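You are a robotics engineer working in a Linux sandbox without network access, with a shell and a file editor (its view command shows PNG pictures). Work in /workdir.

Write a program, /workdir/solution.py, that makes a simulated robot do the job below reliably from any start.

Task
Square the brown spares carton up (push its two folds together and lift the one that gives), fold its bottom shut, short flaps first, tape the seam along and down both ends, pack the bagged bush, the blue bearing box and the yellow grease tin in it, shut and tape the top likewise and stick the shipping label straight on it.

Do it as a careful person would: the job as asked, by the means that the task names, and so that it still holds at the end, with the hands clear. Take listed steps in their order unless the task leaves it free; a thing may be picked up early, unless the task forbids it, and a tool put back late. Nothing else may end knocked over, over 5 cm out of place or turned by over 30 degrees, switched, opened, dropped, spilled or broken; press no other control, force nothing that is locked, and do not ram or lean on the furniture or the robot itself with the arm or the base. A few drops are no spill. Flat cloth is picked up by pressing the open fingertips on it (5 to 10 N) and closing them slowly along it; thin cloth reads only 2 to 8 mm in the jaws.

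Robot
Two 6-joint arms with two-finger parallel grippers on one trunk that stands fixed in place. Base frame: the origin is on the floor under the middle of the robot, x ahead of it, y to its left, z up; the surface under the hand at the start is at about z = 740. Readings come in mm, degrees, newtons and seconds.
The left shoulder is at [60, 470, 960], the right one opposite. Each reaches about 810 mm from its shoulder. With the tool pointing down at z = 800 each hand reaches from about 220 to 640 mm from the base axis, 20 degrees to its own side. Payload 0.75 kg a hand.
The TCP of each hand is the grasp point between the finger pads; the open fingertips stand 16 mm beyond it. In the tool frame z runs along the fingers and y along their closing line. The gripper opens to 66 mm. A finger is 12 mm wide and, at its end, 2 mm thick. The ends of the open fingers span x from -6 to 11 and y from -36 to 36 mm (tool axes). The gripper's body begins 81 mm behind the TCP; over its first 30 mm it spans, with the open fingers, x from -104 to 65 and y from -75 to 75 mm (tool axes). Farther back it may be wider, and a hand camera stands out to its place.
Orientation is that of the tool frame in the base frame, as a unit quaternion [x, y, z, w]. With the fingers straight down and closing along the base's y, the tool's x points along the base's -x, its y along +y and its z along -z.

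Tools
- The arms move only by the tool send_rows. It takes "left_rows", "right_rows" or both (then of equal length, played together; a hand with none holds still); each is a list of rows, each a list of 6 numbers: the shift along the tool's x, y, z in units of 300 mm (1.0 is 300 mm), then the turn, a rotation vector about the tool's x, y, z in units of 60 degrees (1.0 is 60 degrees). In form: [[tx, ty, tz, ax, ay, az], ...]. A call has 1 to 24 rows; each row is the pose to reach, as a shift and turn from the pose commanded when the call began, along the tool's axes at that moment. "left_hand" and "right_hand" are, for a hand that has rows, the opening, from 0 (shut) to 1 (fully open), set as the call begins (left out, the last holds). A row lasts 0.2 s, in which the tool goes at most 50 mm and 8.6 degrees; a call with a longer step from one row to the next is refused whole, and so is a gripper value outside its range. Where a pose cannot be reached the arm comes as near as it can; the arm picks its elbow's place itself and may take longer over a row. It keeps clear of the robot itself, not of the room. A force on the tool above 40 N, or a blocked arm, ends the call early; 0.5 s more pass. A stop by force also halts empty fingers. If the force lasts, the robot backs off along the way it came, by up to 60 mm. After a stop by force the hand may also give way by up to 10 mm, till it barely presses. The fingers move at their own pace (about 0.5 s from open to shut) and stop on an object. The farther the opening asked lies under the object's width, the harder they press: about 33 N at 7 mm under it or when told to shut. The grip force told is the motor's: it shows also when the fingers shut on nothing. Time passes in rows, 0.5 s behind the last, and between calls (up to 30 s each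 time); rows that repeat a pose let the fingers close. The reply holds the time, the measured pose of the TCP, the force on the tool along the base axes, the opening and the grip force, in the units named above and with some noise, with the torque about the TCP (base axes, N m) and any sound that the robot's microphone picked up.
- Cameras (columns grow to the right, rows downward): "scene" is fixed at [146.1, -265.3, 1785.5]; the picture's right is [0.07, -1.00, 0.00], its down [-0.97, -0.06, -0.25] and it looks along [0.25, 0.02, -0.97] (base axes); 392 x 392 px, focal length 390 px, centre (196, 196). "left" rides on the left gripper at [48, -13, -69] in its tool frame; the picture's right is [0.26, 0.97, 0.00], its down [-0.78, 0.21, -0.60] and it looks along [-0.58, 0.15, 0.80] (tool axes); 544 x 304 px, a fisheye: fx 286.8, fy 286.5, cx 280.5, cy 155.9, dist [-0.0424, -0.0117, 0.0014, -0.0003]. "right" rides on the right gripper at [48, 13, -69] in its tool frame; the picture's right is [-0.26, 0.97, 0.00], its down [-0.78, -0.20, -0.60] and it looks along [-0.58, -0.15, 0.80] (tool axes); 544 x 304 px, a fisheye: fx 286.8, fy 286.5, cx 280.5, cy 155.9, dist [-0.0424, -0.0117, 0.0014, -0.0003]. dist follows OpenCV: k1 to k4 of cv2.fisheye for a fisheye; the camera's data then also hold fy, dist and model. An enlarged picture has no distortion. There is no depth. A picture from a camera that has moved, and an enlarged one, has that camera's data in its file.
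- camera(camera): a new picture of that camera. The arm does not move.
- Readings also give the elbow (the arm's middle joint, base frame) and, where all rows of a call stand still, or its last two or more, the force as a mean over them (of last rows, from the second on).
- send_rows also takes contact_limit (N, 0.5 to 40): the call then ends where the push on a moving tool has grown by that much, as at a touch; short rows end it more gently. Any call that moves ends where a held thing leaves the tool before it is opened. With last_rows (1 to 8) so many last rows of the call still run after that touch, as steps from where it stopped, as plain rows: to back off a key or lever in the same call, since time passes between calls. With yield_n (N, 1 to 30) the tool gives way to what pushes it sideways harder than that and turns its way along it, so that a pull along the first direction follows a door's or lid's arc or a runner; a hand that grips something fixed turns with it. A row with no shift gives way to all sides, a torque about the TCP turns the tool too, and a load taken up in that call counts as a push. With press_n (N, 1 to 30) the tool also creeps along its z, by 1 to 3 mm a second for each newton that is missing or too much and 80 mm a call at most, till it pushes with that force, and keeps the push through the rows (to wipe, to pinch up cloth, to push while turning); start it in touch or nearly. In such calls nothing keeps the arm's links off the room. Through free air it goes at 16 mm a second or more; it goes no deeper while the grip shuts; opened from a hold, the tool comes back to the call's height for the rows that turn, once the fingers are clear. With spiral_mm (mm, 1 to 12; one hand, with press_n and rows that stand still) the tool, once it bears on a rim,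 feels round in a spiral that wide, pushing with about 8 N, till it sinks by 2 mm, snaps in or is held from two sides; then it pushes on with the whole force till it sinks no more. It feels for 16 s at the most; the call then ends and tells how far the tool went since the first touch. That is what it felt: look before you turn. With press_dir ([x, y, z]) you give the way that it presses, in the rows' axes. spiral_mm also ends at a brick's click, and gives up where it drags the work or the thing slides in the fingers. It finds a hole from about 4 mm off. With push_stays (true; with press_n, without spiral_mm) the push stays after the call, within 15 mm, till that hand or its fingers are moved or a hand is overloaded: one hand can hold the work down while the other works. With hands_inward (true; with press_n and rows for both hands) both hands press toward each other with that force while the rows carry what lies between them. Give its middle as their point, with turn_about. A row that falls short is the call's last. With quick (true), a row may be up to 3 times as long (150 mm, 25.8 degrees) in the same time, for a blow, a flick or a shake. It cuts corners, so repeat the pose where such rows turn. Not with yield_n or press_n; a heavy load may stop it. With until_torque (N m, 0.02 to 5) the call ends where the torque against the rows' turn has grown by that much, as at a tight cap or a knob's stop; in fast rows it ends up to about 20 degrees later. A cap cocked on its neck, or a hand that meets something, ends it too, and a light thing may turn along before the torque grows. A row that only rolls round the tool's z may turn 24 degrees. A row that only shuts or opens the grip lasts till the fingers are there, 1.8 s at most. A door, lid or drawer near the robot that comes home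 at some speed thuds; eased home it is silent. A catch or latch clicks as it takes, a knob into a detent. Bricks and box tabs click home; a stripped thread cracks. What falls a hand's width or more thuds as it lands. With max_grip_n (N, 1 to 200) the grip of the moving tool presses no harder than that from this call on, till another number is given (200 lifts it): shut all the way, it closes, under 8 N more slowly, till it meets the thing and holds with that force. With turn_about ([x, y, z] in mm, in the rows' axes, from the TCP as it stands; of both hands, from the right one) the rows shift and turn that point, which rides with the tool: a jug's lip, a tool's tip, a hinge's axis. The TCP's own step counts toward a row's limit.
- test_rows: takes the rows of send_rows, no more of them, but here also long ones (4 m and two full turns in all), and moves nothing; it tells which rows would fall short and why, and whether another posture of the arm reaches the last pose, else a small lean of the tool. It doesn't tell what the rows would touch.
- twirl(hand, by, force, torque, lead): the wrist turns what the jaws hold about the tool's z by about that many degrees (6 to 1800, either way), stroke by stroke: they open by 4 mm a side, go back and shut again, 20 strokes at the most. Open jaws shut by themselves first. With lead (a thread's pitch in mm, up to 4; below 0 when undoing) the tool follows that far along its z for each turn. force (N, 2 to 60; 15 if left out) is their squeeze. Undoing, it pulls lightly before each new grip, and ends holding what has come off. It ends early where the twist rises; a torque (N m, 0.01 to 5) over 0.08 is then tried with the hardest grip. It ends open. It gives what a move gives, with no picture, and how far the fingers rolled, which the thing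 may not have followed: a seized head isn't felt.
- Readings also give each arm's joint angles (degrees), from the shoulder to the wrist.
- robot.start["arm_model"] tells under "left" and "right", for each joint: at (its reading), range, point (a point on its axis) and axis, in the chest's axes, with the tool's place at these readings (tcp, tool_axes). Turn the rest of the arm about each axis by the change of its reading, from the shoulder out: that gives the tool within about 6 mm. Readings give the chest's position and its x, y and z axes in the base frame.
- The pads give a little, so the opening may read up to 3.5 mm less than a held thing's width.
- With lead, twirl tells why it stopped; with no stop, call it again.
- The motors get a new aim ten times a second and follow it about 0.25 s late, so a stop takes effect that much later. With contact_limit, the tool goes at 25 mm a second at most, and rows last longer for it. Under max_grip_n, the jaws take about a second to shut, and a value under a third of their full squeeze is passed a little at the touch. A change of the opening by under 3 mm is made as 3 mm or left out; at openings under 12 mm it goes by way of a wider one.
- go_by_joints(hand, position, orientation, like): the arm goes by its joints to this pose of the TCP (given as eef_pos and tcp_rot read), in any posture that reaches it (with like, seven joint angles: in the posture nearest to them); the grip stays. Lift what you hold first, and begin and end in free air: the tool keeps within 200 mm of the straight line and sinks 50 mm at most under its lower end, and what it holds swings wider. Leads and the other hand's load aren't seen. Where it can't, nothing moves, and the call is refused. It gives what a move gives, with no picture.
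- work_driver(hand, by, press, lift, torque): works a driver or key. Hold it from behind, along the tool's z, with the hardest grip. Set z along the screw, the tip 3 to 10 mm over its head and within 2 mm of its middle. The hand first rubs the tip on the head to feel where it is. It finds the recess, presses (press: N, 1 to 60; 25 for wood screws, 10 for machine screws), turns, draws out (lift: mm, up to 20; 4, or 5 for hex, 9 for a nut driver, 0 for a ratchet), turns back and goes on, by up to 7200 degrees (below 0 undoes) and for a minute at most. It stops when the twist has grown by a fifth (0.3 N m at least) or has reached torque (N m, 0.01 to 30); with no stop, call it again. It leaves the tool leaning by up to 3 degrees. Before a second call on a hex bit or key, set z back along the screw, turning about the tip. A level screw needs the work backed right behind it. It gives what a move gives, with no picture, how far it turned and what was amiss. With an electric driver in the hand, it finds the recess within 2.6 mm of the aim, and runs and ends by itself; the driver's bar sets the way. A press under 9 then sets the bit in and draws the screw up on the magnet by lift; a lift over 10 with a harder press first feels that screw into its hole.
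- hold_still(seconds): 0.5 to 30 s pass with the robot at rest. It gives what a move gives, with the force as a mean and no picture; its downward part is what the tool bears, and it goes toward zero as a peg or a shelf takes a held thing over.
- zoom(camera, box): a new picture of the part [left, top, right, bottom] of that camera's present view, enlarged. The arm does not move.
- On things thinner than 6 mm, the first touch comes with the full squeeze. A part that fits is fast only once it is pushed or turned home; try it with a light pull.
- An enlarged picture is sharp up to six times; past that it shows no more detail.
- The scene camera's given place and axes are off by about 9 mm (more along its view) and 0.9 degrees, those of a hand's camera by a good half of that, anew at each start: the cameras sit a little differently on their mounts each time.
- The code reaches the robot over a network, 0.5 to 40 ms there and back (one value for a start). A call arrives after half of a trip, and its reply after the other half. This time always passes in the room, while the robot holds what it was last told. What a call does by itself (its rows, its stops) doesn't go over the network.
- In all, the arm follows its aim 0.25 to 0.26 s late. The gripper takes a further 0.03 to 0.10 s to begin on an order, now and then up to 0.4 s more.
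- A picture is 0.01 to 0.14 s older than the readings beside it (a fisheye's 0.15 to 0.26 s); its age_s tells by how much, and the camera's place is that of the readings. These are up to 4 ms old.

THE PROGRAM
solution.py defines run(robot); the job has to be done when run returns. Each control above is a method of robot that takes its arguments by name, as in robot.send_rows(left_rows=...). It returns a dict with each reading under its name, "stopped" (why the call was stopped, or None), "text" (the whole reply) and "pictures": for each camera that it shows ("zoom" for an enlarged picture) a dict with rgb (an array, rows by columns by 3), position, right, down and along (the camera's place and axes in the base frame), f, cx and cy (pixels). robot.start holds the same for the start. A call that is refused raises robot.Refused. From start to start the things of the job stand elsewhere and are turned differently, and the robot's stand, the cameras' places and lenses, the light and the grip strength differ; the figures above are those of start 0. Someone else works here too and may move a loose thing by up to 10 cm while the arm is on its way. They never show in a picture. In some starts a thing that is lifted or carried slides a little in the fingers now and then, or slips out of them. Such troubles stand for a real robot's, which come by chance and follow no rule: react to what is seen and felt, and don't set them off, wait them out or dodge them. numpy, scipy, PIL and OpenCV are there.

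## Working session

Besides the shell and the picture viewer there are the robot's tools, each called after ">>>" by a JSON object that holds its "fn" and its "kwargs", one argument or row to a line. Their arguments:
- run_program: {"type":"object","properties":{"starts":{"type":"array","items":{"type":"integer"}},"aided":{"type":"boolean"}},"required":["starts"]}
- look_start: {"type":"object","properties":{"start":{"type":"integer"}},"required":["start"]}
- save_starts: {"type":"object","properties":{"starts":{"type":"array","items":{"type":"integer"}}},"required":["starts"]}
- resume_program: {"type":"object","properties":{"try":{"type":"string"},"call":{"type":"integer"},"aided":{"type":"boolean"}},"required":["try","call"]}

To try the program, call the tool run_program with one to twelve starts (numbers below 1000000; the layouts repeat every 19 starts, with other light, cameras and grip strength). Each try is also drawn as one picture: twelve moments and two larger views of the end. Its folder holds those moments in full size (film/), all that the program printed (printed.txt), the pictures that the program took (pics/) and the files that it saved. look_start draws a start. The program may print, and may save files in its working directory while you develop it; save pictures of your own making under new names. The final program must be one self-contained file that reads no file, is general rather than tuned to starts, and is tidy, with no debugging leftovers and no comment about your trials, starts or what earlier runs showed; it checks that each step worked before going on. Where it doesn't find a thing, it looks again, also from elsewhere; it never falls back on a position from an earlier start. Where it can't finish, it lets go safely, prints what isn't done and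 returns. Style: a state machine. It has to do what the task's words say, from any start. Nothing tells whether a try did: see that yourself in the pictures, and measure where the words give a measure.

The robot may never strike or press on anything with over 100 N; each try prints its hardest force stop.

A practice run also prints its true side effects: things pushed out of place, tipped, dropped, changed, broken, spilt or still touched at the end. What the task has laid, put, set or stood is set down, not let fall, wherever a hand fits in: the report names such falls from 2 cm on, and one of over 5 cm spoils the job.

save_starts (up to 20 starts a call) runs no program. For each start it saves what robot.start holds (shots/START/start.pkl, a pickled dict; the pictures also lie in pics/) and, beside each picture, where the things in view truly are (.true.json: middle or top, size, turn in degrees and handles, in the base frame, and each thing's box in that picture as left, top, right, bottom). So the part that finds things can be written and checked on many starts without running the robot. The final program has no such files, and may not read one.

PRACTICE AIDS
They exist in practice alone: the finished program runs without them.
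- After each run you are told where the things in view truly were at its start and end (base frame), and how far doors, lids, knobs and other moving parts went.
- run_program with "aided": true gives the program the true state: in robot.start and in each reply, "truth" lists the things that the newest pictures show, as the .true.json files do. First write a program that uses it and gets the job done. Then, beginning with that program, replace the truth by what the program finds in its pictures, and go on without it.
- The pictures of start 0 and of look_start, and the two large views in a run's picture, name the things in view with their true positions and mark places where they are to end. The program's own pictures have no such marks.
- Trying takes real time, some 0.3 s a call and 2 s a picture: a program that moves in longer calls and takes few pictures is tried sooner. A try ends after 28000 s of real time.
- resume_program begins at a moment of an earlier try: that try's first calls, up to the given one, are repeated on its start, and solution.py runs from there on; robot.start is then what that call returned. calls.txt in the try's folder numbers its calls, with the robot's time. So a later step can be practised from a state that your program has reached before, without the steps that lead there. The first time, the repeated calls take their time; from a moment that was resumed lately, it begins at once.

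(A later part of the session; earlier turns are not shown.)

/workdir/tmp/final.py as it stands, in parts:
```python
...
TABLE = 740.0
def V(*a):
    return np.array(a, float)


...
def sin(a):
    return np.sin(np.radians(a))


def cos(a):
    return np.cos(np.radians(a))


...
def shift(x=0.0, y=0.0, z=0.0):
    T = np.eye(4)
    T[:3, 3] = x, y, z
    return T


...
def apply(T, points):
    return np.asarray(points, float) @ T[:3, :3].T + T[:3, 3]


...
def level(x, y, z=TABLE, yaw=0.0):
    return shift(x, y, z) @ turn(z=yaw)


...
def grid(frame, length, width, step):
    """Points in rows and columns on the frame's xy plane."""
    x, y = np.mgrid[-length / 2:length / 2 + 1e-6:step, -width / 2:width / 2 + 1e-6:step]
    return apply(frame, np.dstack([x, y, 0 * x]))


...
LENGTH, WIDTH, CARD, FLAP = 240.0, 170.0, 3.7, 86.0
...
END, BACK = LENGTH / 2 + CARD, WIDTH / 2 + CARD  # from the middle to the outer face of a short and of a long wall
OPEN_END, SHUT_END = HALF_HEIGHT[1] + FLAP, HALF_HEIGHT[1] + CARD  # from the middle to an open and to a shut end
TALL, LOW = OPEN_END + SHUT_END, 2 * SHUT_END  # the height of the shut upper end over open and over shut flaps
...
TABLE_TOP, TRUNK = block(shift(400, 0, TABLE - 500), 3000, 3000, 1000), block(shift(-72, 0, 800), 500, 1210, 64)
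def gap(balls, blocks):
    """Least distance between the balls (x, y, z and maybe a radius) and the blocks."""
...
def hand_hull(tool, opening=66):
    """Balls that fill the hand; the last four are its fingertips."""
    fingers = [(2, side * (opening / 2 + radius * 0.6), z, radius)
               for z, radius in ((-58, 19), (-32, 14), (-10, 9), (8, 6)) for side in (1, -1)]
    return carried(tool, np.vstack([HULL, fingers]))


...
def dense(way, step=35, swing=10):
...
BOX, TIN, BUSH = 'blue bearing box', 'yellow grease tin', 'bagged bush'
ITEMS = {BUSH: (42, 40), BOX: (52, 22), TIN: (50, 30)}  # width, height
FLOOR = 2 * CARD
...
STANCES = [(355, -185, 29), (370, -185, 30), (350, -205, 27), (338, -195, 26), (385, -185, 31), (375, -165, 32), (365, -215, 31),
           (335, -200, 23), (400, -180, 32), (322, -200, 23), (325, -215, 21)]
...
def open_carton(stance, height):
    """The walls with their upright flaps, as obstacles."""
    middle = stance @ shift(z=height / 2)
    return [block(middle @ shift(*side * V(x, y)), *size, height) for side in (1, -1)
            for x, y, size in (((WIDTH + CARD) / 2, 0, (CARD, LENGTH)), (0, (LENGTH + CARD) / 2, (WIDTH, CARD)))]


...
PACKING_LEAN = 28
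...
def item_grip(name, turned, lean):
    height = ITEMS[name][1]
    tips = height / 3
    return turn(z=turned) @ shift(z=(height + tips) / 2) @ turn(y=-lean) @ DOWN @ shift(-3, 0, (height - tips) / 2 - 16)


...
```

```bash
cd /workdir; grep -n "^BERTHS" old/dev_*/p6_find.py; sed -n 228,468p dev/p7_act.py
```

```text
old/dev_10/p6_find.py:12:BERTHS = {BUSH: level(-28, 31, FLOOR, 127.5), BOX: level(30, 0, FLOOR, 315), TIN: level(-28, -36, FLOOR, 232.5)}
old/dev_11/p6_find.py:12:BERTHS = {BUSH: level(30, 0, FLOOR, 315), BOX: level(-28, 37, FLOOR, 127.5), TIN: level(-28, -36, FLOOR, 232.5)}
old/dev_6/p6_find.py:12:BERTHS = {BUSH: level(-28, 31, FLOOR, 127.5), BOX: level(30, 0, FLOOR, 315), TIN: level(-28, -36, FLOOR, 232.5)}
old/dev_7/p6_find.py:12:BERTHS = {BUSH: level(-28, 31, FLOOR, 127.5), BOX: level(30, 0, FLOOR, 315), TIN: level(-28, -36, FLOOR, 232.5)}
old/dev_8/p6_find.py:12:BERTHS = {BUSH: level(-28, 31, FLOOR, 127.5), BOX: level(30, 0, FLOOR, 315), TIN: level(-28, -36, FLOOR, 232.5)}
old/dev_9/p6_find.py:12:BERTHS = {BUSH: level(-28, 31, FLOOR, 127.5), BOX: level(30, 0, FLOOR, 315), TIN: level(-28, -36, FLOOR, 232.5)}
    return block(stance @ shift(z=height / 2), 2 * BACK, 2 * END, height)


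def carton_box(top, folds, tipped):
    """The lowest and the highest corner of the carton, from its walls' middle."""
    near, far, down, up = extents(top, folds, tipped)
    return V(-near, -END, -down), V(far, END, up)


def tipped_block(stance, *posture):
    low, high = carton_box(*posture)
    return block(stance @ shift(*(low + high) / 2 - low[2] * Z), *high - low)


def open_carton(stance, height):
    """The walls with their upright flaps, as obstacles."""
    middle = stance @ shift(z=height / 2)
    return [block(middle @ shift(*side * V(x, y)), *size, height) for side in (1, -1)
            for x, y, size in (((WIDTH + CARD) / 2, 0, (CARD, LENGTH)), (0, (LENGTH + CARD) / 2, (WIDTH, CARD)))]


def work_room(stance):
    """Balls that fill the room which the work at the standing carton takes on the table."""
    return np.pad(grid(stance @ shift(z=20), 2 * BACK + 30, 2 * END + 110, 20).reshape(-1, 3), ((0, 0), (0, 1)))


def plan_stance(rig, table, blocks):
    """Where the carton should stand, so that it has room and the hands can turn it."""
    best = np.inf, None
    for rank, (x, y, yaw) in enumerate(STANCES):
        stance = level(x, y, TABLE, yaw)
        points = grid(stance @ shift(z=50), 2 * BACK, 2 * END, 11).reshape(-1, 3)
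        cost = (3 * rank + 3 * max(0, 30 - gap(points, [TRUNK, *blocks])) + 3 * max(0, 15 - gap(work_room(stance), blocks))
                + 1.5 * max(0, 10 - inside(table, points).min()))
        for start, posture in ((level(x - 15, y - 50), (TALL, OPEN, -90)), (stance, (LOW, OPEN, -180))):
            if cost < best[0]:
                cost += sum(entry[0] - 25 for entry in plan_turn(rig, start, stance, posture, -posture[2], blocks).values()) / 2
        if cost < best[0]:
            best = cost, stance
    expect(best[1] is not None, 'there is no room to stand the carton up')
    say('STANCE plan', best[1][:2, 3], round(heading(best[1])), round(best[0]))  # DEV
    return best[1]


def turning_frames(start, end, posture, angle, blocks):
    """Poses of the carton's middle on its way to the end, lifted clear of the table, the trunk and the blocks."""
    points = skin(box_faces(*carton_box(*posture)))
    shares, swing = np.linspace(0, 1, max(abs(angle) // 15, 3) + 1), wrap(heading(end) - heading(start))
    choices = sorted(itertools.product(range(0, 49, 12), [0], range(20, 101, 10)), key=lambda by: by[0] + by[2] / 2)
    frames, lifts = [], []
    for t in shares:
        T = level(*start[:2, 3] * (1 - t) + end[:2, 3] * t, 0, heading(start) + swing * t) @ turn(y=angle * t)
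        T[2, 3] = TABLE - carried(T, points)[:, 2].min()
        frames.append(T)
        lifts.append(next((by for least in (18, 8, 0) for by in choices if gap(carried(shift(*by) @ T, points), [TRUNK, *blocks]) > least), choices[0]))
    lifts = np.maximum(ndimage.maximum_filter1d(lifts, 3, 0) - 10, np.maximum(lifts, np.outer(20 + 10 * sin(180 * shares), Z)))
    return frames[:1] + [shift(*by) @ T for by, T in zip(lifts, frames)] + frames[-1:], np.r_[0, shares, 1]


def plan_turn(rig, start, end, posture, angle, blocks):
    """For each hand the cost, the way and its first joints, to bring the carton (by its top, folds and tipping) to the end, tipped by the angle.

    The right hand's two fingertips turn it about its length; the left hand's shut fingers roll along as its bearing."""
    swing = wrap(heading(end) - heading(start))
    frames, shares = turning_frames(start, end, posture, angle, blocks)
    spot = {0: (0, 20), 180: (0, -30)}.get(angle, (-20 * sin(angle) * (posture[0] == LOW), 30))  # x and z of the hands on the end walls

    def whole(hand, way):
        before, after = (shift(*frames[i][:3, 1] * SIDE[hand] * 25) @ way[i] for i in (0, -1))
        return [shift(z=70) @ before, before] + way + [after, shift(z=70) @ after]

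    def bearing_way(lean, aside, roll):
        hand = turn(z=heading(start) + swing / 2 + aside) @ facing((0, 0, -2), V(0, -cos(lean), -sin(lean)), X)
        return whole('left', [shift(*apply(T, V(spot[0], END + 3 * sin(lean), spot[1]))) @ hand @ turn(z=roll - angle * t) @ shift(-3, 0, -16)
                              for T, t in zip(frames, shares)])

    def turning_way(roll, first, last, flip):
        leans = first + (last - first) * shares
        return whole('right', [T @ tips_at(V(spot[0], -END - 5 * abs(sin(lean)), spot[1]),
                                           Y * cos(lean) - V(sin(roll), 0, cos(roll)) * sin(lean), flip * V(cos(roll), 0, -sin(roll)))
                               for T, lean in zip(frames, leans)])

    if angle > 135:
        turnings = [(roll, first, -last, flip) for roll in (0, -15, 15) for first, last in ((15, 25), (25, 30), (28, 36)) for flip in (1, -1)]
    else:
        turnings = [(roll - angle / 2, lean, lean, flip) for roll in (15, 0, -15, -28) for lean in (15, 23, 30) for flip in (1, -1)]
    plan = {}
    for hand, make, options in (('left', bearing_way, itertools.product((22, 30), (0, -15), range(0, 360, 45))), ('right', turning_way, turnings)):
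        cost, option, q = best_of(rig.arm[hand], make, options, blocks, TURNING_JAWS[hand])
        plan[hand] = cost, make(*option), q
        TAG[hand] = option  # DEV
    return plan


def turn_carton(rig, start, end, plan, blocks):
    """Squeeze the carton by its end walls, turn it as planned and set it down."""
    say('CHOSE turn', *[(round(c), TAG[h], q.round()) for h, (c, w, q) in plan.items()])  # DEV
    ways = {hand: way for hand, (_, way, _) in plan.items()}
    rig.grip(TURNING_JAWS, 2)
    for hand in HANDS:
        travel(rig, hand, plan[hand][2], blocks)

    def squeeze(stance, force):
        return {hand: -SIDE[hand] * force * stance[:3, 1] for hand in HANDS}

    rig.move({hand: ways[hand][1] for hand in HANDS})
    rig.move({hand: ways[hand][2] for hand in HANDS}, step=8)
    rig.stay(HANDS, 4, push=squeeze(start, 14))
    show(rig, 'squeeze')  # DEV
    span = sum(SIDE[hand] * (rig.pose(hand) - rig.aim(hand))[:3, 3] @ start[:3, 1] for hand in HANDS)
    expect(abs(span) < 16, 'the hands do not feel the carton between them')
    rig.move({hand: ways[hand][3:-3] for hand in HANDS}, step=16, swing=4.5, push=squeeze(end, 14))
    show(rig, 'turned')  # DEV
    rig.move({hand: shift(z=-2) @ ways[hand][-3] for hand in HANDS}, step=6)
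    rig.stay(HANDS, 2, push=squeeze(end, 0))
    rig.move({hand: ways[hand][-2:] for hand in HANDS}, step=20)


# ---------------------------------------------------------------- the flaps
# top is the height of the carton's upper face once its flaps are shut.

def short_flap(side, top, fold, radius):
    """A point on a short flap's outer face, and the way into that face."""
    normal = V(0, side * cos(fold), sin(fold))
    return V(0, side * (LENGTH / 2 - radius * sin(fold)), top - 2 * CARD + radius * cos(fold)) + CARD * normal, -normal


def upright_flaps(stance, top):
    return [block(stance @ shift(side * (WIDTH + CARD) / 2, 0, top - CARD + FLAP / 2), CARD, LENGTH - 6, FLAP) for side in (1, -1)]


def fold_short_flaps(rig, stance, top, blocks):
    """Lay both short flaps over at once, so that their pushes cancel."""
    ways = {}
    rig.grip(dict.fromkeys(HANDS, 30), 2)
    for hand, side in SIDE.items():
        def make(lean, flip):
            points = [short_flap(side, top, fold, 70 - fold / 20)[0] + V(0, side * 5 * cos(fold), 5 * sin(lean) * sin(fold))
                      for fold in (-15, 10, 30, 50, 70, 90)]
            way = [stance @ tips_at(point, V(0, -side * sin(lean), -cos(lean)), flip * side * X) for point in points]
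            return [shift(z=50) @ way[0]] + way + way[-2:1:-1] + [shift(*stance[:3, 1] * side * 30 + Z * 70) @ way[2]]

        option, q = choose(rig.arm[hand], make, [(30, 1), (40, 1), (50, 1), (15, -1), (25, -1), (35, -1)], blocks, 30)
        ways[hand] = make(*option)
        travel(rig, hand, q, blocks + [carton_block(stance, top + FLAP)])

    def push(fold, force):
        return {hand: force * stance[:3, :3] @ short_flap(side, top, fold, 0)[1] for hand, side in SIDE.items()}

    rig.move({hand: ways[hand][1] for hand in HANDS})
    rig.move({hand: ways[hand][2] for hand in HANDS}, step=12, push=push(10, 3))
    rig.move({hand: ways[hand][3:7] for hand in HANDS}, step=13, push=push(90, 4.5))
    show(rig, 'shorts')  # DEV
    rig.move({hand: ways[hand][7:] for hand in HANDS}, step=30, push=push(0, 0))


def crease_short_flap(rig, stance, top, side, blocks):
    """Pinch a short flap against its wall with the right hand, so that it springs back only to level."""
    def pose(inner, opening, flip):
        return stance @ tips_at(V(0, inner[1] + side * (opening / 2 + 1), inner[2]), -Z, flip * Y)

    def make(flip):
        points = [short_flap(side, top, fold, 54)[0] for fold in (35, 50, 70, 90)]
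        way = [pose(point, 66, flip) for point in [points[0] + 35 * Z] + points[1:]]
        way += [pose(V(0, side * (END + room - opening - 1), top - 2 * CARD - depth), opening, flip)
                for opening, room, depth in ((66, 4, 15), (48, 3, 26), (30, 1, 28), (11, 0, 28))]
        return way + [way[-2], shift(z=140) @ way[-2]]

    option, q = choose(rig.arm['right'], make, [(1,), (-1,)], blocks)
    way = make(*option)
    travel(rig, 'right', q, blocks + [carton_block(stance, top + 33)] + upright_flaps(stance, top))
    rig.grip({'right': 66}, 2)
    rig.move({'right': way[1:5]}, step=10, push={'right': -5 * Z})
    show(rig, 'down', ['right'])  # DEV
    for T, opening, force in zip(way[5:8], (48, 30, 0), (5, 2, 0)):
        with suppress(Trouble):  # a flap that gives in the jaws counts as a lost load
            rig.move({'right': T}, step=6, grip={'right': opening}, push={'right': -force * Z})
    if rig.width('right') > 12:
        rig.grip({'right': 0})
    show(rig, 'pinch', ['right'])  # DEV
    pinched = rig.width('right')
    rig.move({'right': way[8:]}, step=20, grip={'right': 40})
    expect(4.5 < pinched < (30 if top == LOW else 13), 'the short flap was not pinched to its wall')  # the contents may stop it early


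def fold_long_flaps(rig, stance, top, blocks):
    """Lay both long flaps over at once, so that their pushes cancel; the left hand ends holding both down."""
    hinge = V(WIDTH / 2 + 8, top + 3)  # about which the fingertips swing

    def radius(fold):
        return np.interp(fold, [0, 35, 90], [68, 64, 72])

    def pose(hand, lean, x, y, z):
        return stance @ tips_at(V(x, y, z), V(0, -SIDE[hand] * sin(lean), -cos(lean)), SIDE[hand] * X)

    def on_flap(hand, lean, fold):
        x, z = hinge + radius(fold) * V(-sin(fold), cos(fold))
        return pose(hand, lean, SIDE[hand] * x, 30 - SIDE[hand] * 20, z)

    def handover(lean):
        return [on_flap('left', lean, fold) for fold in (70, 50, 30)] + [
            pose('left', lean, x, y, top + z) for x, y, z in ((50, 70, 95), (14, 85, 80), (14, 85, 30), (0, 85, 3))]

    def make(hand, lean):
        way = [on_flap(hand, lean, fold) for fold in (-16, 10, 30, 50, 70, 90)]
        return [shift(*stance[:3, 1] * SIDE[hand] * 20 + 55 * Z) @ way[0]] + way + (handover(lean) if hand == 'left' else [])

    def reached(hand):
        """The flap's angle; less where the fingertips have slid toward its hinge."""
        x, _, z = apply(inv(stance) @ rig.pose(hand), V(3, 0, 16))
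        arm = V(z - hinge[1], hinge[0] - SIDE[hand] * x)
        return bearing(arm) - 1.2 * max(0, radius(bearing(arm)) - 12 - norm(arm))

    leans, joints = choose_both(rig, make, {'left': (43, 48, 55), 'right': (48, 55)}, blocks)
    rig.grip(dict.fromkeys(HANDS, 0), 2)
    for hand in HANDS:
        travel(rig, hand, joints[hand], blocks + [carton_block(stance, top + FLAP)])
    rig.move({hand: on_flap(hand, leans[hand], -16) for hand in HANDS})
    fold, extra = -5, dict.fromkeys(HANDS, 0.0)  # the inward force that each soft arm needs besides, to keep up
    for _ in range(16):
        goal = min(fold + 15, 90)
        force = 4.5 + goal / 30
        rig.move({hand: [on_flap(hand, leans[hand], goal)] * 2 for hand in HANDS}, step=10, push={
            hand: stance[:3, :3] @ V(-side * (force * cos(goal) + extra[hand]), 0, -force * sin(goal) - 3 * cos(goal)) for hand, side in SIDE.items()})
        fold = min(map(reached, HANDS))
        say('   long %.0f -> %.0f %.0f' % (goal, *map(reached, HANDS)), 'extra', V(*extra.values()), *[apply(inv(stance) @ rig.pose(h), V(3, 0, 16)) - top * Z for h in HANDS])  # DEV
        if goal == 90 and fold > 85:
            break
        for hand, side in SIDE.items():
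            extra[hand] = np.clip(extra[hand] + side * (rig.pose(hand) - rig.aim(hand))[:3, 3] @ stance[:3, 0] / 10, -3, 6)
    expect(fold > 85, 'a long flap does not go down')
    show(rig, 'longs')  # DEV
    way = handover(leans['left'])
    rig.move({'left': way[:5]}, step=25, push={'left': NO_PUSH})
    rig.move({'left': way[4:5] * 2 + way[5:6]}, step=12, grip={'left': 66}, push={'left': -1.5 * stance[:3, 0]})
    rig.move({'left': way[6]}, step=8, push={'left': -4 * Z})
    rig.stay(['left'], push={'left': -12 * Z})
    rig.move({'right': shift(*stance[:3, :3] @ V(-50, -50, 80)) @ rig.aim('right')}, push={'right': NO_PUSH})
    show(rig, 'hold')  # DEV
    x, _, z = (inv(stance) @ (rig.pose('left') - rig.aim('left')))[:3, 3]
    expect(abs(x) < 20 and abs(z) < 9, 'the long flaps do not lie flat')
```

```bash
cd /workdir; cat > tmp/t16.py <<'EOF'
exec(open('/workdir/dev/lib.py').read())
S=level(370,-185,TABLE,30)
walls=open_carton(S,LOW+FLAP-CARD)
print(OPEN_END, LOW, FLAP, FLOOR, WIDTH, LENGTH)
def clear(name,x,y,h,dx,da,lean=PACKING_LEAN):
    pose=S@level(x,y,FLOOR,h); T=pose@item_grip(name,0,lean)
    off=-np.sign(x)*dx*S[:3,0]+da*pose[:3,0]
    way=[shift(*off+Z*(2*OPEN_END-30))@T, shift(z=30)@T, T]
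    D=dense(way,8)
    w,hh=ITEMS[name]
    pts=np.array([[a*w/2,b*w/2,c*hh] for a in (1,-1) for b in (1,-1) for c in (0,1)]) if name==BOX else np.array([[w/2*cos(a),w/2*sin(a),c*hh] for a in range(0,360,20) for c in (0,1)])
    G=inv(item_grip(name,0,lean))
    rim=[t for t in D if abs(apply(t@G,V(0,0,0))[2]-(TABLE+LOW+FLAP))<25]
    return round(min(gap(hand_hull(t,w+8),walls) for t in D),1), round(min(gap(apply(t@G,pts),walls) for t in rim),1), round(min(gap(apply(t@G,pts),walls) for t in D),1)
for name,x,y,h in ((BUSH,-28,25,127.5),(BOX,30,0,315),(TIN,-28,-36,232.5)):
    print(name)
    for dx,da in ((0,0),(15,0),(25,0),(35,0),(45,0),(0,-20),(0,-35),(0,20),(0,35)):
        print('  ',dx,da,clear(name,x,y,h,dx,da))
EOF
python3 tmp/t16.py
```

```text
136.8 109.0 86.0 7.4 170.0 240.0
bagged bush
   0 0 (np.float64(15.8), np.float64(36.2), np.float64(36.2))
   15 0 (np.float64(15.8), np.float64(45.6), np.float64(36.2))
   25 0 (np.float64(13.7), np.float64(51.9), np.float64(36.2))
   35 0 (np.float64(11.5), np.float64(58.7), np.float64(36.2))
   45 0 (np.float64(9.3), np.float64(58.5), np.float64(36.2))
   0 -20 (np.float64(15.8), np.float64(43.8), np.float64(36.2))
   0 -35 (np.float64(14.4), np.float64(49.9), np.float64(36.2))
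   0 20 (np.float64(13.9), np.float64(27.5), np.float64(27.5))
   0 35 (np.float64(12.2), np.float64(21.0), np.float64(21.0))
blue bearing box
   0 0 (np.float64(12.4), np.float64(18.2), np.float64(18.2))
   15 0 (np.float64(12.4), np.float64(27.7), np.float64(18.2))
   25 0 (np.float64(12.4), np.float64(34.0), np.float64(18.2))
   35 0 (np.float64(10.9), np.float64(40.7), np.float64(18.2))
   45 0 (np.float64(8.5), np.float64(44.9), np.float64(18.2))
   0 -20 (np.float64(12.4), np.float64(27.1), np.float64(18.2))
   0 -35 (np.float64(12.4), np.float64(34.1), np.float64(18.2))
   0 20 (np.float64(12.4), np.float64(8.3), np.float64(8.3))
   0 35 (np.float64(8.9), np.float64(0.6), np.float64(0.6))
yellow grease tin
   0 0 (np.float64(16.8), np.float64(32.2), np.float64(32.2))
   15 0 (np.float64(14.4), np.float64(41.7), np.float64(32.2))
   25 0 (np.float64(12.2), np.float64(48.0), np.float64(32.2))
   35 0 (np.float64(10.2), np.float64(54.7), np.float64(32.2))
   45 0 (np.float64(7.9), np.float64(54.7), np.float64(32.2))
   0 -20 (np.float64(15.1), np.float64(39.9), np.float64(32.2))
   0 -35 (np.float64(13.2), np.float64(45.9), np.float64(32.2))
   0 20 (np.float64(14.5), np.float64(23.6), np.float64(23.6))
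   0 35 (np.float64(10.5), np.float64(17.0), np.float64(17.0))
```

```bash
cd /workdir; grep -n "STANCE\|stance\|ASTRAY\|^==\|STATE" runs/103_start59/log.txt | cut -c1-150 | head -70; grep -n "^STANCES" -A3 dev/p7_act.py; grep -n "^BACK\|^END\|BACK, END\|BACK =" dev/p*.py
```

```text
1:== survey #0 t 0
2:== calibrate #9 t 7
5:== survey #56 t 64
19:== make_room #71 t 74
20:STANCE plan [ 338. -195.] 26 33
33:== place_gun #94 t 116
40:== make_room #97 t 120
41:STANCE plan [ 338. -195.] 26 33
98:== make_room #117 t 156
99:STANCE plan [ 338. -195.] 26 33
108:== make_room #135 t 194
109:STANCE plan [ 338. -195.] 26 33
115:== square #137 t 194
128:== stand_up #163 t 251
134:== fold_shorts #174 t 272
135:   STANCE [ 337.2 -193.4] 25.3 share 0.97 400 
136:   stance err [-1.5 -0.2 -1.7]
142:== crease_shorts #184 t 290
143:   STANCE [ 334.9 -191.1] 25.0 share 0.98 400 
144:   stance err [-1.1 -1.9 -1. ]
149:   STANCE [ 337.1 -185.2] 26.1 share 0.96 400 
150:   stance err [-1.5 -2.2 -0.9]
155:== ready_gun #203 t 324
156:   STANCE [ 336.5 -190.7] 27.6 share 0.97 400 
157:   stance err [-1.4 -3.6 -1.4]
166:== fold_longs #208 t 330
167:   STANCE [ 336.6 -190.6] 27.7 share 0.93 400 
168:   stance err [-1.3 -3.5 -1.3]
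182:== take_gun #227 t 361
183:   STANCE [ 341.8 -187.6] 29.2 share 0.73 400 
184:   stance err [-3.2 -2.8 -0.8]
194:== tape #241 t 398
230:== return_gun #287 t 491
232:== check_tape #299 t 519
233:   STANCE [ 343.5 -186.8] 28.9 share 0.73 400 
234:   stance err [-1.4 -2.9 -1.1]
239:== turn_over #309 t 533
245:== pack #321 t 560
246:   STANCE [ 335.1 -197.4] 24.3 share 0.99 400 
247:   stance err [-1.7 -3.3 -0.7]
261:== check_packed #350 t 600
265:== pack #353 t 602
266:   STANCE [ 335.1 -197.3] 24.3 share 0.99 400 
267:   stance err [-1.7 -3.2 -0.7]
276:== check_packed #375 t 633
280:== pack #378 t 637
281:   STANCE [ 335.1 -197.3] 24.3 share 0.99 400 
282:   stance err [-1.7 -3.1 -0.7]
338:== pack #395 t 661
339:   STANCE [ 335.1 -197.4] 24.3 share 0.99 400 
340:   stance err [-1.7 -3.3 -0.7]
348:== check_packed #415 t 691
352:== pack #418 t 695
353:   STANCE [ 335.2 -197.6] 24.3 share 0.99 400 
354:   stance err [-1.7 -3.5 -0.7]
356:== fold_shorts #420 t 698
357:   STANCE [ 335.1 -197.4] 24.3 share 0.99 400 
358:   stance err [-1.7 -3.3 -0.7]
364:== crease_shorts #428 t 710
365:   STANCE [ 334.9 -196.9] 24.2 share 0.99 400 
366:   stance err [-1.7 -2.8 -0.8]
371:   STANCE [ 333.2 -193.8] 22.9 share 0.99 400 
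372:   stance err [-1.4 -2.1 -1.1]
377:== ready_gun #448 t 745
378:   STANCE [ 333.6 -185.6] 21.5 share 0.99 400 
379:   stance err [-1.1 -2.9 -0.5]
388:   STANCE [ 333.5 -185.6] 21.5 share 0.99 400 
389:   stance err [-1.1 -2.9 -0.5]
391:ASTRAY [ 0.1 10.4  0.   0.   0.  -4.5] 0
397:== ready_gun #465 t 771
221:STANCES = [(355, -185, 29), (370, -185, 30), (350, -205, 27), (338, -195, 26), (385, -185, 31), (375, -165, 32), (365, -215, 31),
222-           (335, -200, 23), (400, -180, 32), (322, -200, 23), (325, -215, 21)]
223-TURNING_JAWS = {'left': 0, 'right': 50}
224-TAG = {}  # DEV
dev/p3_see.py:183:END, BACK = LENGTH / 2 + CARD, WIDTH / 2 + CARD  # from the middle to the outer face of a short and of a long wall
```

```bash
cd /workdir; sed -n '397,$p' runs/103_start59/log.txt | grep -v "^#\|long \|CARRY" | cut -c1-170 | head -90; cat > tmp/t17.py <<'EOF'
exec(open('/workdir/dev/lib.py').read())
for x,y,yaw in STANCES+[(318,-185,22)]:
    print(x,y,yaw,round(gap(grid(level(x,y,TABLE,yaw)@shift(z=50),2*BACK,2*END,11).reshape(-1,3),[TRUNK])))
EOF
python3 tmp/t17.py
```

```text
== ready_gun #465 t 771
   STANCE [ 337.9 -195.9] 24.8 share 0.99 400 
   stance err [-2.2 -2.1 -1.2]
   TRUTH  carton@[ 417 -155  792] y-64.0 t90 pe gun@[ 394 -637  769] y10.0 t0
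CHOSE right look_from.make [60.   0.3 -0.5 -1. ] 6 [ -8. -11. 114.  -4.  80.  26.]
      rest 1.00 0.97
      rest 1.00 0.61
      rest 1.00 0.39
      rest 1.00 0.29
   GUN [ 426. -620.] 9 err [-3.6  1.1 -1.3]
   gun 59 (360, -600, 1030, 25) 89 [-48.   0. 133.  52.  37.  84.]
== fold_longs #471 t 779
   STANCE [ 337.8 -195.9] 24.8 share 0.98 400 
   stance err [-2.3 -2.1 -1.2]
   TRUTH  carton@[ 417 -155  792] y-64.0 t90 pe gun@[ 394 -637  769] y10.0 t0
CHOSE both 92 (39, 43, array([57., 45., 45.,  6., 48., -9.])) (24, 55, array([  22.,  -10.,  134., -122.,  -74.,   61.]))
== ready_gun #504 t 833
   STANCE [ 361.8 -183.5] 26.5 share 0.92 400 
   stance err [-1.6 -1.5 -0.5]
   TRUTH  carton@[ 440 -142  792] y-63.0 t90 pe gun@[ 394 -637  769] y10.0 t0
ASTRAY [26.5 -0.1  0.   0.   0.   0.5] 0
CHOSE turn (19, (22, -15, 315), array([ 59.,  28., 114., -38., -33.,  72.])) (18, (-28.0, 30, 30, 1), array([ -5.,  30., 105.,  60.,  82.,  12.]))
== ready_gun #515 t 851
   STANCE [ 304.7 -210.6] 25.3 share 0.67 400 TIPPED 90
   stance err [-37.6   1.   -0.7]
   TRUTH  carton@[ 417 -157  792] y-64.0 t90 pe gun@[ 394 -637  769] y10.0 t0
ASTRAY [-36.8   0.5   0.    0.    0.   -0.7] 90
CHOSE turn (57, (30, -15, 0), array([ 65.,  19., 109., -62., -14.,  55.])) (34, (30.0, 23, 23, 1), array([ -4.,  33.,  94.,  47., 106.,  72.]))
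TROUBLE ready_gun the hands do not feel the carton between them | expect:117 < turn_carton:1464 < set_upright:2263 < astray:2275 < ready_gun:2397
== ready_gun #531 t 885
   STANCE [ 330.9 -183.6] 25.4 share 0.86 400 
   stance err [-1.6 -0.9 -0.6]
   TRUTH  carton@[ 410 -144  792] y-64.0 t90 pe gun@[ 394 -637  769] y10.0 t0
ASTRAY [-1.4 13.3  0.   0.   0.  -0.6] 0
CHOSE turn (20, (22, -15, 315), array([ 62.,  26., 117., -32., -33.,  67.])) (18, (-15.0, 30, 30, 1), array([ -5.,  26., 110.,  55.,  82.,  24.]))
== ready_gun #542 t 908
   STANCE [ 304.5 -211. ] 25.7 share 0.65 400 TIPPED 90
   STANCE [ 337.7 -196.9] 25.8 share 0.77 400 
   stance err [-1.9 -1.1 -0.2]
   TRUTH  carton@[ 417 -157  793] y-64.0 t90 pe gun@[ 394 -637  769] y10.0 t0
CHOSE right look_from.make [60.   0.3 -0.5 -1. ] 6 [ -8. -11. 114.  -4.  80.  26.]
      rest 1.00 0.94
      rest 1.00 0.59
      rest 1.00 0.34
      rest 1.00 0.22
   GUN [ 426. -620.] 9 err [-3.2  1.  -1.3]
   gun 63 (360, -600, 1030, 25) 89 [-48.   0. 133.  52.  37.  84.]
== fold_longs #549 t 926
   STANCE [ 304.5 -210.9] 25.7 share 0.66 400 TIPPED 90
   stance err [-37.9   0.9  -0.3]
   TRUTH  carton@[ 417 -157  793] y-64.0 t90 pe gun@[ 394 -637  769] y10.0 t0
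CHOSE both 88 (36, 43, array([61., 43., 49.,  2., 46., -3.])) (24, 55, array([  21.,  -16.,  140., -123.,  -75.,   61.]))
== take_gun #568 t 969
   STANCE [ 309.8 -210.6] 30.9 share 0.93 400 
   stance err [-2.8  0.7 -0.1]
   TRUTH  carton@[ 387 -165  792] y-59.0 t90 bbf=90 btf=90 bw=90 fbf=90 ftf=90 lbf=90 ltf=90 lw=90 rbf=90 rtf=90 rw=90
CHOSE right look_from.make [60.   0.3 -0.5 -1. ] 6 [ -8. -11. 114.  -4.  80.  26.]
      rest 1.00 0.93
      rest 1.00 0.58
      rest 1.00 0.42
      rest 1.00 0.23
   GUN [ 426. -620.] 9
   gun 67 (360, -600, 1030, 25) 83 [-48.   0. 133.  52.  37.  84.]
== tape #583 t 1011
   gun in hand: roller [ 1.6 -0.1 -9.1] [-2.  -2.2  1.7  0.3  3.9  1. ]
   INHAND mid [ 1.9  3.4 -6.4] handle [ 1.   3.5 -6.6] roller~ [ 3.2  3.1 -6.1] w 21.8 24.3
   LATERAL first 2.6 tilt 90
   swivel (array([ -1.1,   0.6, -19.5]), array([ 0.1,  0.2,  2.6, -0.2,  7. , -0.1]))
   LATERAL top -5.0 tilt 90
   LATERAL last -8.4 tilt 91
== return_gun #628 t 1107
== check_tape #640 t 1135
   STANCE [ 309.3 -209.7] 30.8 share 0.98 400 
   stance err [-2.4  0.4 -0.2]
   TRUTH  carton@[ 386 -164  792] y-59.0 t90 pe gun@[ 399 -637  769] y9.0 t0
CHOSE left look_from.make [30.   0.5 -0.9 -0.7] 3 [ 75.  13. 108.  -4.  25.  14.]
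CHOSE right look_from.make [60.  -0.2  1.  -0.7] 8 [-22.  39. 100.  53. 103.   2.]
TAPE [100. 100. 100.]
== place_gun #650 t 1146
   STANCE [ 309.3 -209.7] 30.8 share 0.98 400 
   stance err [-2.5  0.3 -0.2]
   TRUTH  carton@[ 386 -164  792] y-59.0 t90 pe gun@[ 399 -637  769] y9.0 t0
CHOSE right look_from.make [60.   0.3 -0.5 -1. ] 6 [ -8. -11. 114.  -4.  80.  26.]
      rest 1.00 0.93
      rest 1.00 0.58
      rest 1.00 0.43
      rest 1.00 0.36
   GUN [ 431. -621.] 8 err [-4.  1. -1.]
NUDGE [ 430.9 -620.8] 8 [0. 0. 1.] -> [ 386.  -623.3] -8
CHOSE right shift_gun.make [  0. 180.   1.] 27 [-32.   8. 113.  -0.  58. 141.]
355 -185 29 42
370 -185 30 56
350 -205 27 39
338 -195 26 28
385 -185 31 70
375 -165 32 59
365 -215 31 50
335 -200 23 29
400 -180 32 84
322 -200 23 16
325 -215 21 22
318 -185 22 13
```

```bash
cd /workdir; sed -n 180,222p dev/p3_see.py; sed -n '/^def extents/,/^def find_label/p' dev/p6_find.py; grep -n "def find_stance" dev/*.py; ls runs/103_start59/ | head -80 | tr '\n' ' '
```

```text
LENGTH, WIDTH, CARD, FLAP = 240.0, 170.0, 3.7, 86.0
HALF_HEIGHT = (46.8, 50.8)  # of the short and of the long walls
END, BACK = LENGTH / 2 + CARD, WIDTH / 2 + CARD  # from the middle to the outer face of a short and of a long wall
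OPEN_END, SHUT_END = HALF_HEIGHT[1] + FLAP, HALF_HEIGHT[1] + CARD  # from the middle to an open and to a shut end
TALL, LOW = OPEN_END + SHUT_END, 2 * SHUT_END  # the height of the shut upper end over open and over shut flaps
OPEN = (0,) * 4  # the folds of an open end's flaps


def panels(angle=90.0, top=(0, 0, 0, 0), bottom=(0, 0, 0, 0)):
    """Both faces of all walls and flaps: x runs along the seam, z to the top; sides left, back, right, front."""
    across = WIDTH * V(-cos(angle), sin(angle), 0)
    corners = [X * LENGTH / 2 * i + across / 2 * j for i, j in ((1, -1), (1, 1), (-1, 1), (-1, -1))]
    quads = []
    for side in range(4):
        a, b = corners[side], corners[(side + 1) % 4]
        along = unit(b - a)
        out, up = V(along[1], -along[0], 0), Z * HALF_HEIGHT[side % 2]
        for face in (0, CARD):
            quads.append(np.array([a - up, b - up, b + up, a + up]) + out * face)
            for end, fold in ((1, top[side]), (-1, bottom[side])):
                hinge = end * up + out * CARD / 2 + (out * cos(fold) + end * Z * sin(fold)) * (face - CARD / 2)
                p, q, reach = a + 3 * along + hinge, b - 3 * along + hinge, FLAP * (end * Z * cos(fold) - out * sin(fold))
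                quads.append([p, q, q + reach, p + reach])
    return np.array(quads)


def lying(x, y, yaw, angle):
    """Pose of the carton that lies on its front wall, whose middle is at x, y; yaw is the way to its top."""
    return shift(x, y, TABLE + CARD) @ turn(z=yaw) @ facing((0, 0, 0), X, Z) @ shift(*V(-cos(angle), sin(angle), 0) * WIDTH / 2)


def box_faces(low, high):
    """The six faces of a box between two corners."""
    corners = V(*itertools.product(*zip(low, high)))
    return corners[[[0, 1, 3, 2], [4, 5, 7, 6], [0, 1, 5, 4], [2, 3, 7, 6], [0, 2, 6, 4], [1, 3, 7, 5]]]


def drum_faces(radius, low, high):
    """Faces that cover an upright cylinder: overlapping strips across its ends, and its sides."""
    strips = [apply(turn(z=a), box_faces((-radius, -radius * 0.134, low), (radius, radius * 0.134, high))[[0, 1, 4, 5]])
              for a in range(0, 180, 15)]
    return np.vstack(strips)
def extents(top, folds, tipped):
    """How far the carton reaches from its walls' middle toward the robot, away from it, down and up, if it is tipped so about its length."""
    below, above = top - SHUT_END, OPEN_END if min(folds) < 80 else SHUT_END
    return {0: (BACK, BACK, below, above), -90: (above, below, BACK, BACK), 90: (below, above, BACK, BACK), -180: (BACK, BACK, above, below)}[tipped]


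def find_stance(view, guess, top, folds, tipped):
    """The stance of the carton that is expected near the guess in this posture, and how far it is tipped; None if it is not seen."""
    lower = OPEN if top == TALL else (90,) * 4
    rays, loose = view.card_outline(), np.where(np.less(folds, 45), 6, 0.01)

    def fit(start, tipping):
        seat = shift(z=extents(top, folds, tipping)[2]) @ turn(y=tipping) @ turn(z=90)
        change, _, share = robust_fit(lambda v: view.misses(rays, start @ level(*v[:2], 0, v[2]) @ seat, panels(90 + v[3], folds + v[4:], lower)),
                                      (25, 25, 10, 3, *loose), 30)
        return share - 0.07 * (tipping != tipped), start @ level(*change[:2], 0, change[2]), tipping

    if len(rays) < 100:
        return None
    fits = [fit(guess, tipped)]
    if fits[0][0] < 0.7:
        fits += [fit(guess @ level(70 * cos(a), 70 * sin(a), 0, yaw), tipped) for a in range(0, 360, 60) for yaw in (-15, 15)]
    if fits[0][0] < 0.92:
        postures = {0, -90} if extents(top, folds, 0)[2] == extents(top, folds, 0)[3] else {0, -90, -180, 90}
        fits += [fit(guess @ shift(x), other) for other in postures - {tipped} for x in (0, -50, 50)]
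    share, stance, tipping = max(fits, key=lambda entry: entry[0])
    say('   STANCE', stance[:2, 3], round(heading(stance), 1), 'share %.2f' % share, len(rays), 'TIPPED %d' % tipping if tipping else '')  # DEV
    return (stance, tipping) if share > (0.5 if tipping == tipped else 0.65) else None


def taped(view, frame, length):
    """The share of a line along the frame's x axis that is yellower than the card beside it."""
    yellow = view.sample(np.log(view.image[..., 0] / view.image[..., 2]), grid(frame, length, 120, 4))
    return np.mean(np.median(yellow[:, 12:19], axis=1) - np.median(np.c_[yellow[:, :5], yellow[:, -5:]], axis=1) > 0.17)
dev/p6_find.py:208:def find_stance(view, guess, top, folds, tipped):
cal.pkl calls.txt ck_000_survey.pkl ck_009_calibrate.pkl ck_056_survey.pkl ck_071_make_room.pkl ck_094_place_gun.pkl ck_097_make_room.pkl ck_117_make_room.pkl ck_135_make_room.pkl ck_137_square.pkl ck_163_stand_up.pkl ck_174_fold_shorts.pkl ck_184_crease_shorts.pkl ck_203_ready_gun.pkl ck_208_fold_longs.pkl ck_227_take_gun.pkl ck_241_tape.pkl ck_287_return_gun.pkl ck_299_check_tape.pkl ck_309_turn_over.pkl ck_321_pack.pkl ck_350_check_packed.pkl ck_353_pack.pkl ck_375_check_packed.pkl ck_378_pack.pkl ck_395_pack.pkl ck_415_check_packed.pkl ck_418_pack.pkl ck_420_fold_shorts.pkl ck_428_crease_shorts.pkl ck_448_ready_gun.pkl ck_465_ready_gun.pkl ck_471_fold_longs.pkl ck_504_ready_gun.pkl ck_515_ready_gun.pkl ck_531_ready_gun.pkl ck_542_ready_gun.pkl ck_549_fold_longs.pkl ck_568_take_gun.pkl ck_583_tape.pkl ck_628_return_gun.pkl ck_640_check_tape.pkl ck_650_place_gun.pkl ck_671_place_gun.pkl ck_676_take_label.pkl ck_691_stick_label.pkl ck_721_check_label.pkl end.pkl end.png film film.png log.txt pics printed.txt seam303.pkl seam303.png seam644.pkl seam644.png solution.py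 v003s.pkl v003s.png v004l.pkl v004l.png v005r.pkl v005r.png v006s.pkl v006s.png v007z.pkl v007z.png v008s.pkl v008s.png v009z.pkl v009z.png v010z.pkl v010z.png v013l.pkl v013l.png v016l.pkl v016l.png 
```

```bash
cd /workdir; grep -n "TRUTH" runs/103_start59/log.txt | sed -n '17,26p' | cut -c1-260; ls runs/103_start59/ | grep "v5[0-5].*pkl" | tr '\n' ' '; sed -n '/== fold_longs #471/,/== ready_gun #504/p' runs/103_start59/log.txt | cut -c1-150 | tail -24;  sed -n '/^def robust_fit/,/^def /p' dev/p3_see.py dev/p1_geo.py | head -30
```

```text
380:   TRUTH  carton@[ 414 -150  792] y-68.0 t90 pe gun@[ 394 -637  769] y10.0 t0
390:   TRUTH  carton@[ 414 -150  792] y-68.0 t90 pe gun@[ 394 -637  769] y10.0 t0
400:   TRUTH  carton@[ 417 -155  792] y-64.0 t90 pe gun@[ 394 -637  769] y10.0 t0
411:   TRUTH  carton@[ 417 -155  792] y-64.0 t90 pe gun@[ 394 -637  769] y10.0 t0
433:   TRUTH  carton@[ 440 -142  792] y-63.0 t90 pe gun@[ 394 -637  769] y10.0 t0
443:   TRUTH  carton@[ 417 -157  792] y-64.0 t90 pe gun@[ 394 -637  769] y10.0 t0
452:   TRUTH  carton@[ 410 -144  792] y-64.0 t90 pe gun@[ 394 -637  769] y10.0 t0
463:   TRUTH  carton@[ 417 -157  793] y-64.0 t90 pe gun@[ 394 -637  769] y10.0 t0
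474:   TRUTH  carton@[ 417 -157  793] y-64.0 t90 pe gun@[ 394 -637  769] y10.0 t0
491:   TRUTH  carton@[ 387 -165  792] y-59.0 t90 bbf=90 btf=90 bw=90 fbf=90 ftf=90 lbf=90 ltf=90 lw=90 rbf=90 rtf=90 rw=90
v505z.pkl v518z.pkl v532z.pkl v545z.pkl v546s.pkl v549r.pkl v551z.pkl == fold_longs #471 t 779
   STANCE [ 337.8 -195.9] 24.8 share 0.98 400 
   stance err [-2.3 -2.1 -1.2]
   TRUTH  carton@[ 417 -155  792] y-64.0 t90 pe gun@[ 394 -637  769] y10.0 t0
CHOSE both 92 (39, 43, array([57., 45., 45.,  6., 48., -9.])) (24, 55, array([  22.,  -10.,  134., -122.,  -74.,   61.]))
   long 10 -> -3 10 extra [0. 0.] [96.6 11.2 69.3] [-82.5  49.1  63.8]
   long 12 -> 1 11 extra [1.5 0.1] [91.3 11.2 69.4] [-80.7  49.3  63.5]
   long 16 -> 3 15 extra [2.7 0.2] [89.  11.4 68.9] [-76.8  49.7  61.9]
   long 18 -> 4 17 extra [4.1 0.5] [88.2 11.4 68.9] [-75.2  49.3  61.5]
   long 19 -> 4 18 extra [5.7 0.7] [88.4 11.7 68.1] [-74.2  49.4  61.2]
   long 19 -> 5 19 extra [6. 1.] [87.3 11.3 69.6] [-72.7  49.3  60.8]
   long 20 -> 6 19 extra [6.  1.1] [86.  12.1 68.5] [-72.8  49.7  60.6]
   long 21 -> 7 20 extra [6.  1.3] [84.8 11.7 68.8] [-72.   49.6  60.3]
   long 22 -> 8 22 extra [6.  1.5] [83.5 11.7 68.2] [-70.7  49.9  59.3]
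   long 23 -> 10 23 extra [6.  1.7] [81.1 11.5 67.9] [-69.5  49.7  59.1]
   long 25 -> 11 25 extra [6.  1.9] [80.2 11.6 67.6] [-67.4  49.9  57.6]
   long 26 -> 14 27 extra [6.  2.2] [76.7 11.4 67. ] [-65.8  50.1  56.7]
   long 29 -> 17 30 extra [6.  2.3] [73.8 11.3 66.1] [-62.8  50.2  55.2]
   long 32 -> 25 32 extra [6.  2.4] [65.2 10.8 63.8] [-61.1  50.9  53.6]
   long 40 -> 57 42 extra [6.  2.6] [ 9.  11.7 58.5] [-51.3  49.7  48.8]
   long 57 -> 70 62 extra [1.8 2.5] [ 3.6 14.  35.2] [-33.6  46.8  34.3]
TROUBLE fold_longs a long flap does not go down | expect:117 < fold_long_flaps:1584 < fold_longs:2406
== ready_gun #504 t 833
def robust_fit(misses, spread, widest=16.0):
    """Parameters of about this spread that make most misses (px) vanish; their covariance; the share that fits."""
    x, spread = np.zeros(len(spread)), np.asarray(spread, float)
    for scale in np.geomspace(widest, 0.5, 6):
        for _ in range(6):
            e, J = slopes(lambda v: misses(v * spread), x)
            weight = 60 / max(len(e), 1) / (scale ** 2 + e ** 2)
            H = J.T @ (J * weight[:, None]) + np.eye(len(x))
            change = np.linalg.solve(H, J.T @ (weight * e) + x)
            x = x - change
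            if np.abs(J @ change).max(initial=0) < 0.15 * scale:
                break
    return x * spread, inv(H) * np.outer(spread, spread), np.sum(np.abs(e) < 1.2) / max(len(e), 1)


# ---------------------------------------------------------------- the carton's shape

LENGTH, WIDTH, CARD, FLAP = 240.0, 170.0, 3.7, 86.0
HALF_HEIGHT = (46.8, 50.8)  # of the short and of the long walls
END, BACK = LENGTH / 2 + CARD, WIDTH / 2 + CARD  # from the middle to the outer face of a short and of a long wall
OPEN_END, SHUT_END = HALF_HEIGHT[1] + FLAP, HALF_HEIGHT[1] + CARD  # from the middle to an open and to a shut end
TALL, LOW = OPEN_END + SHUT_END, 2 * SHUT_END  # the height of the shut upper end over open and over shut flaps
OPEN = (0,) * 4  # the folds of an open end's flaps


def panels(angle=90.0, top=(0, 0, 0, 0), bottom=(0, 0, 0, 0)):
```

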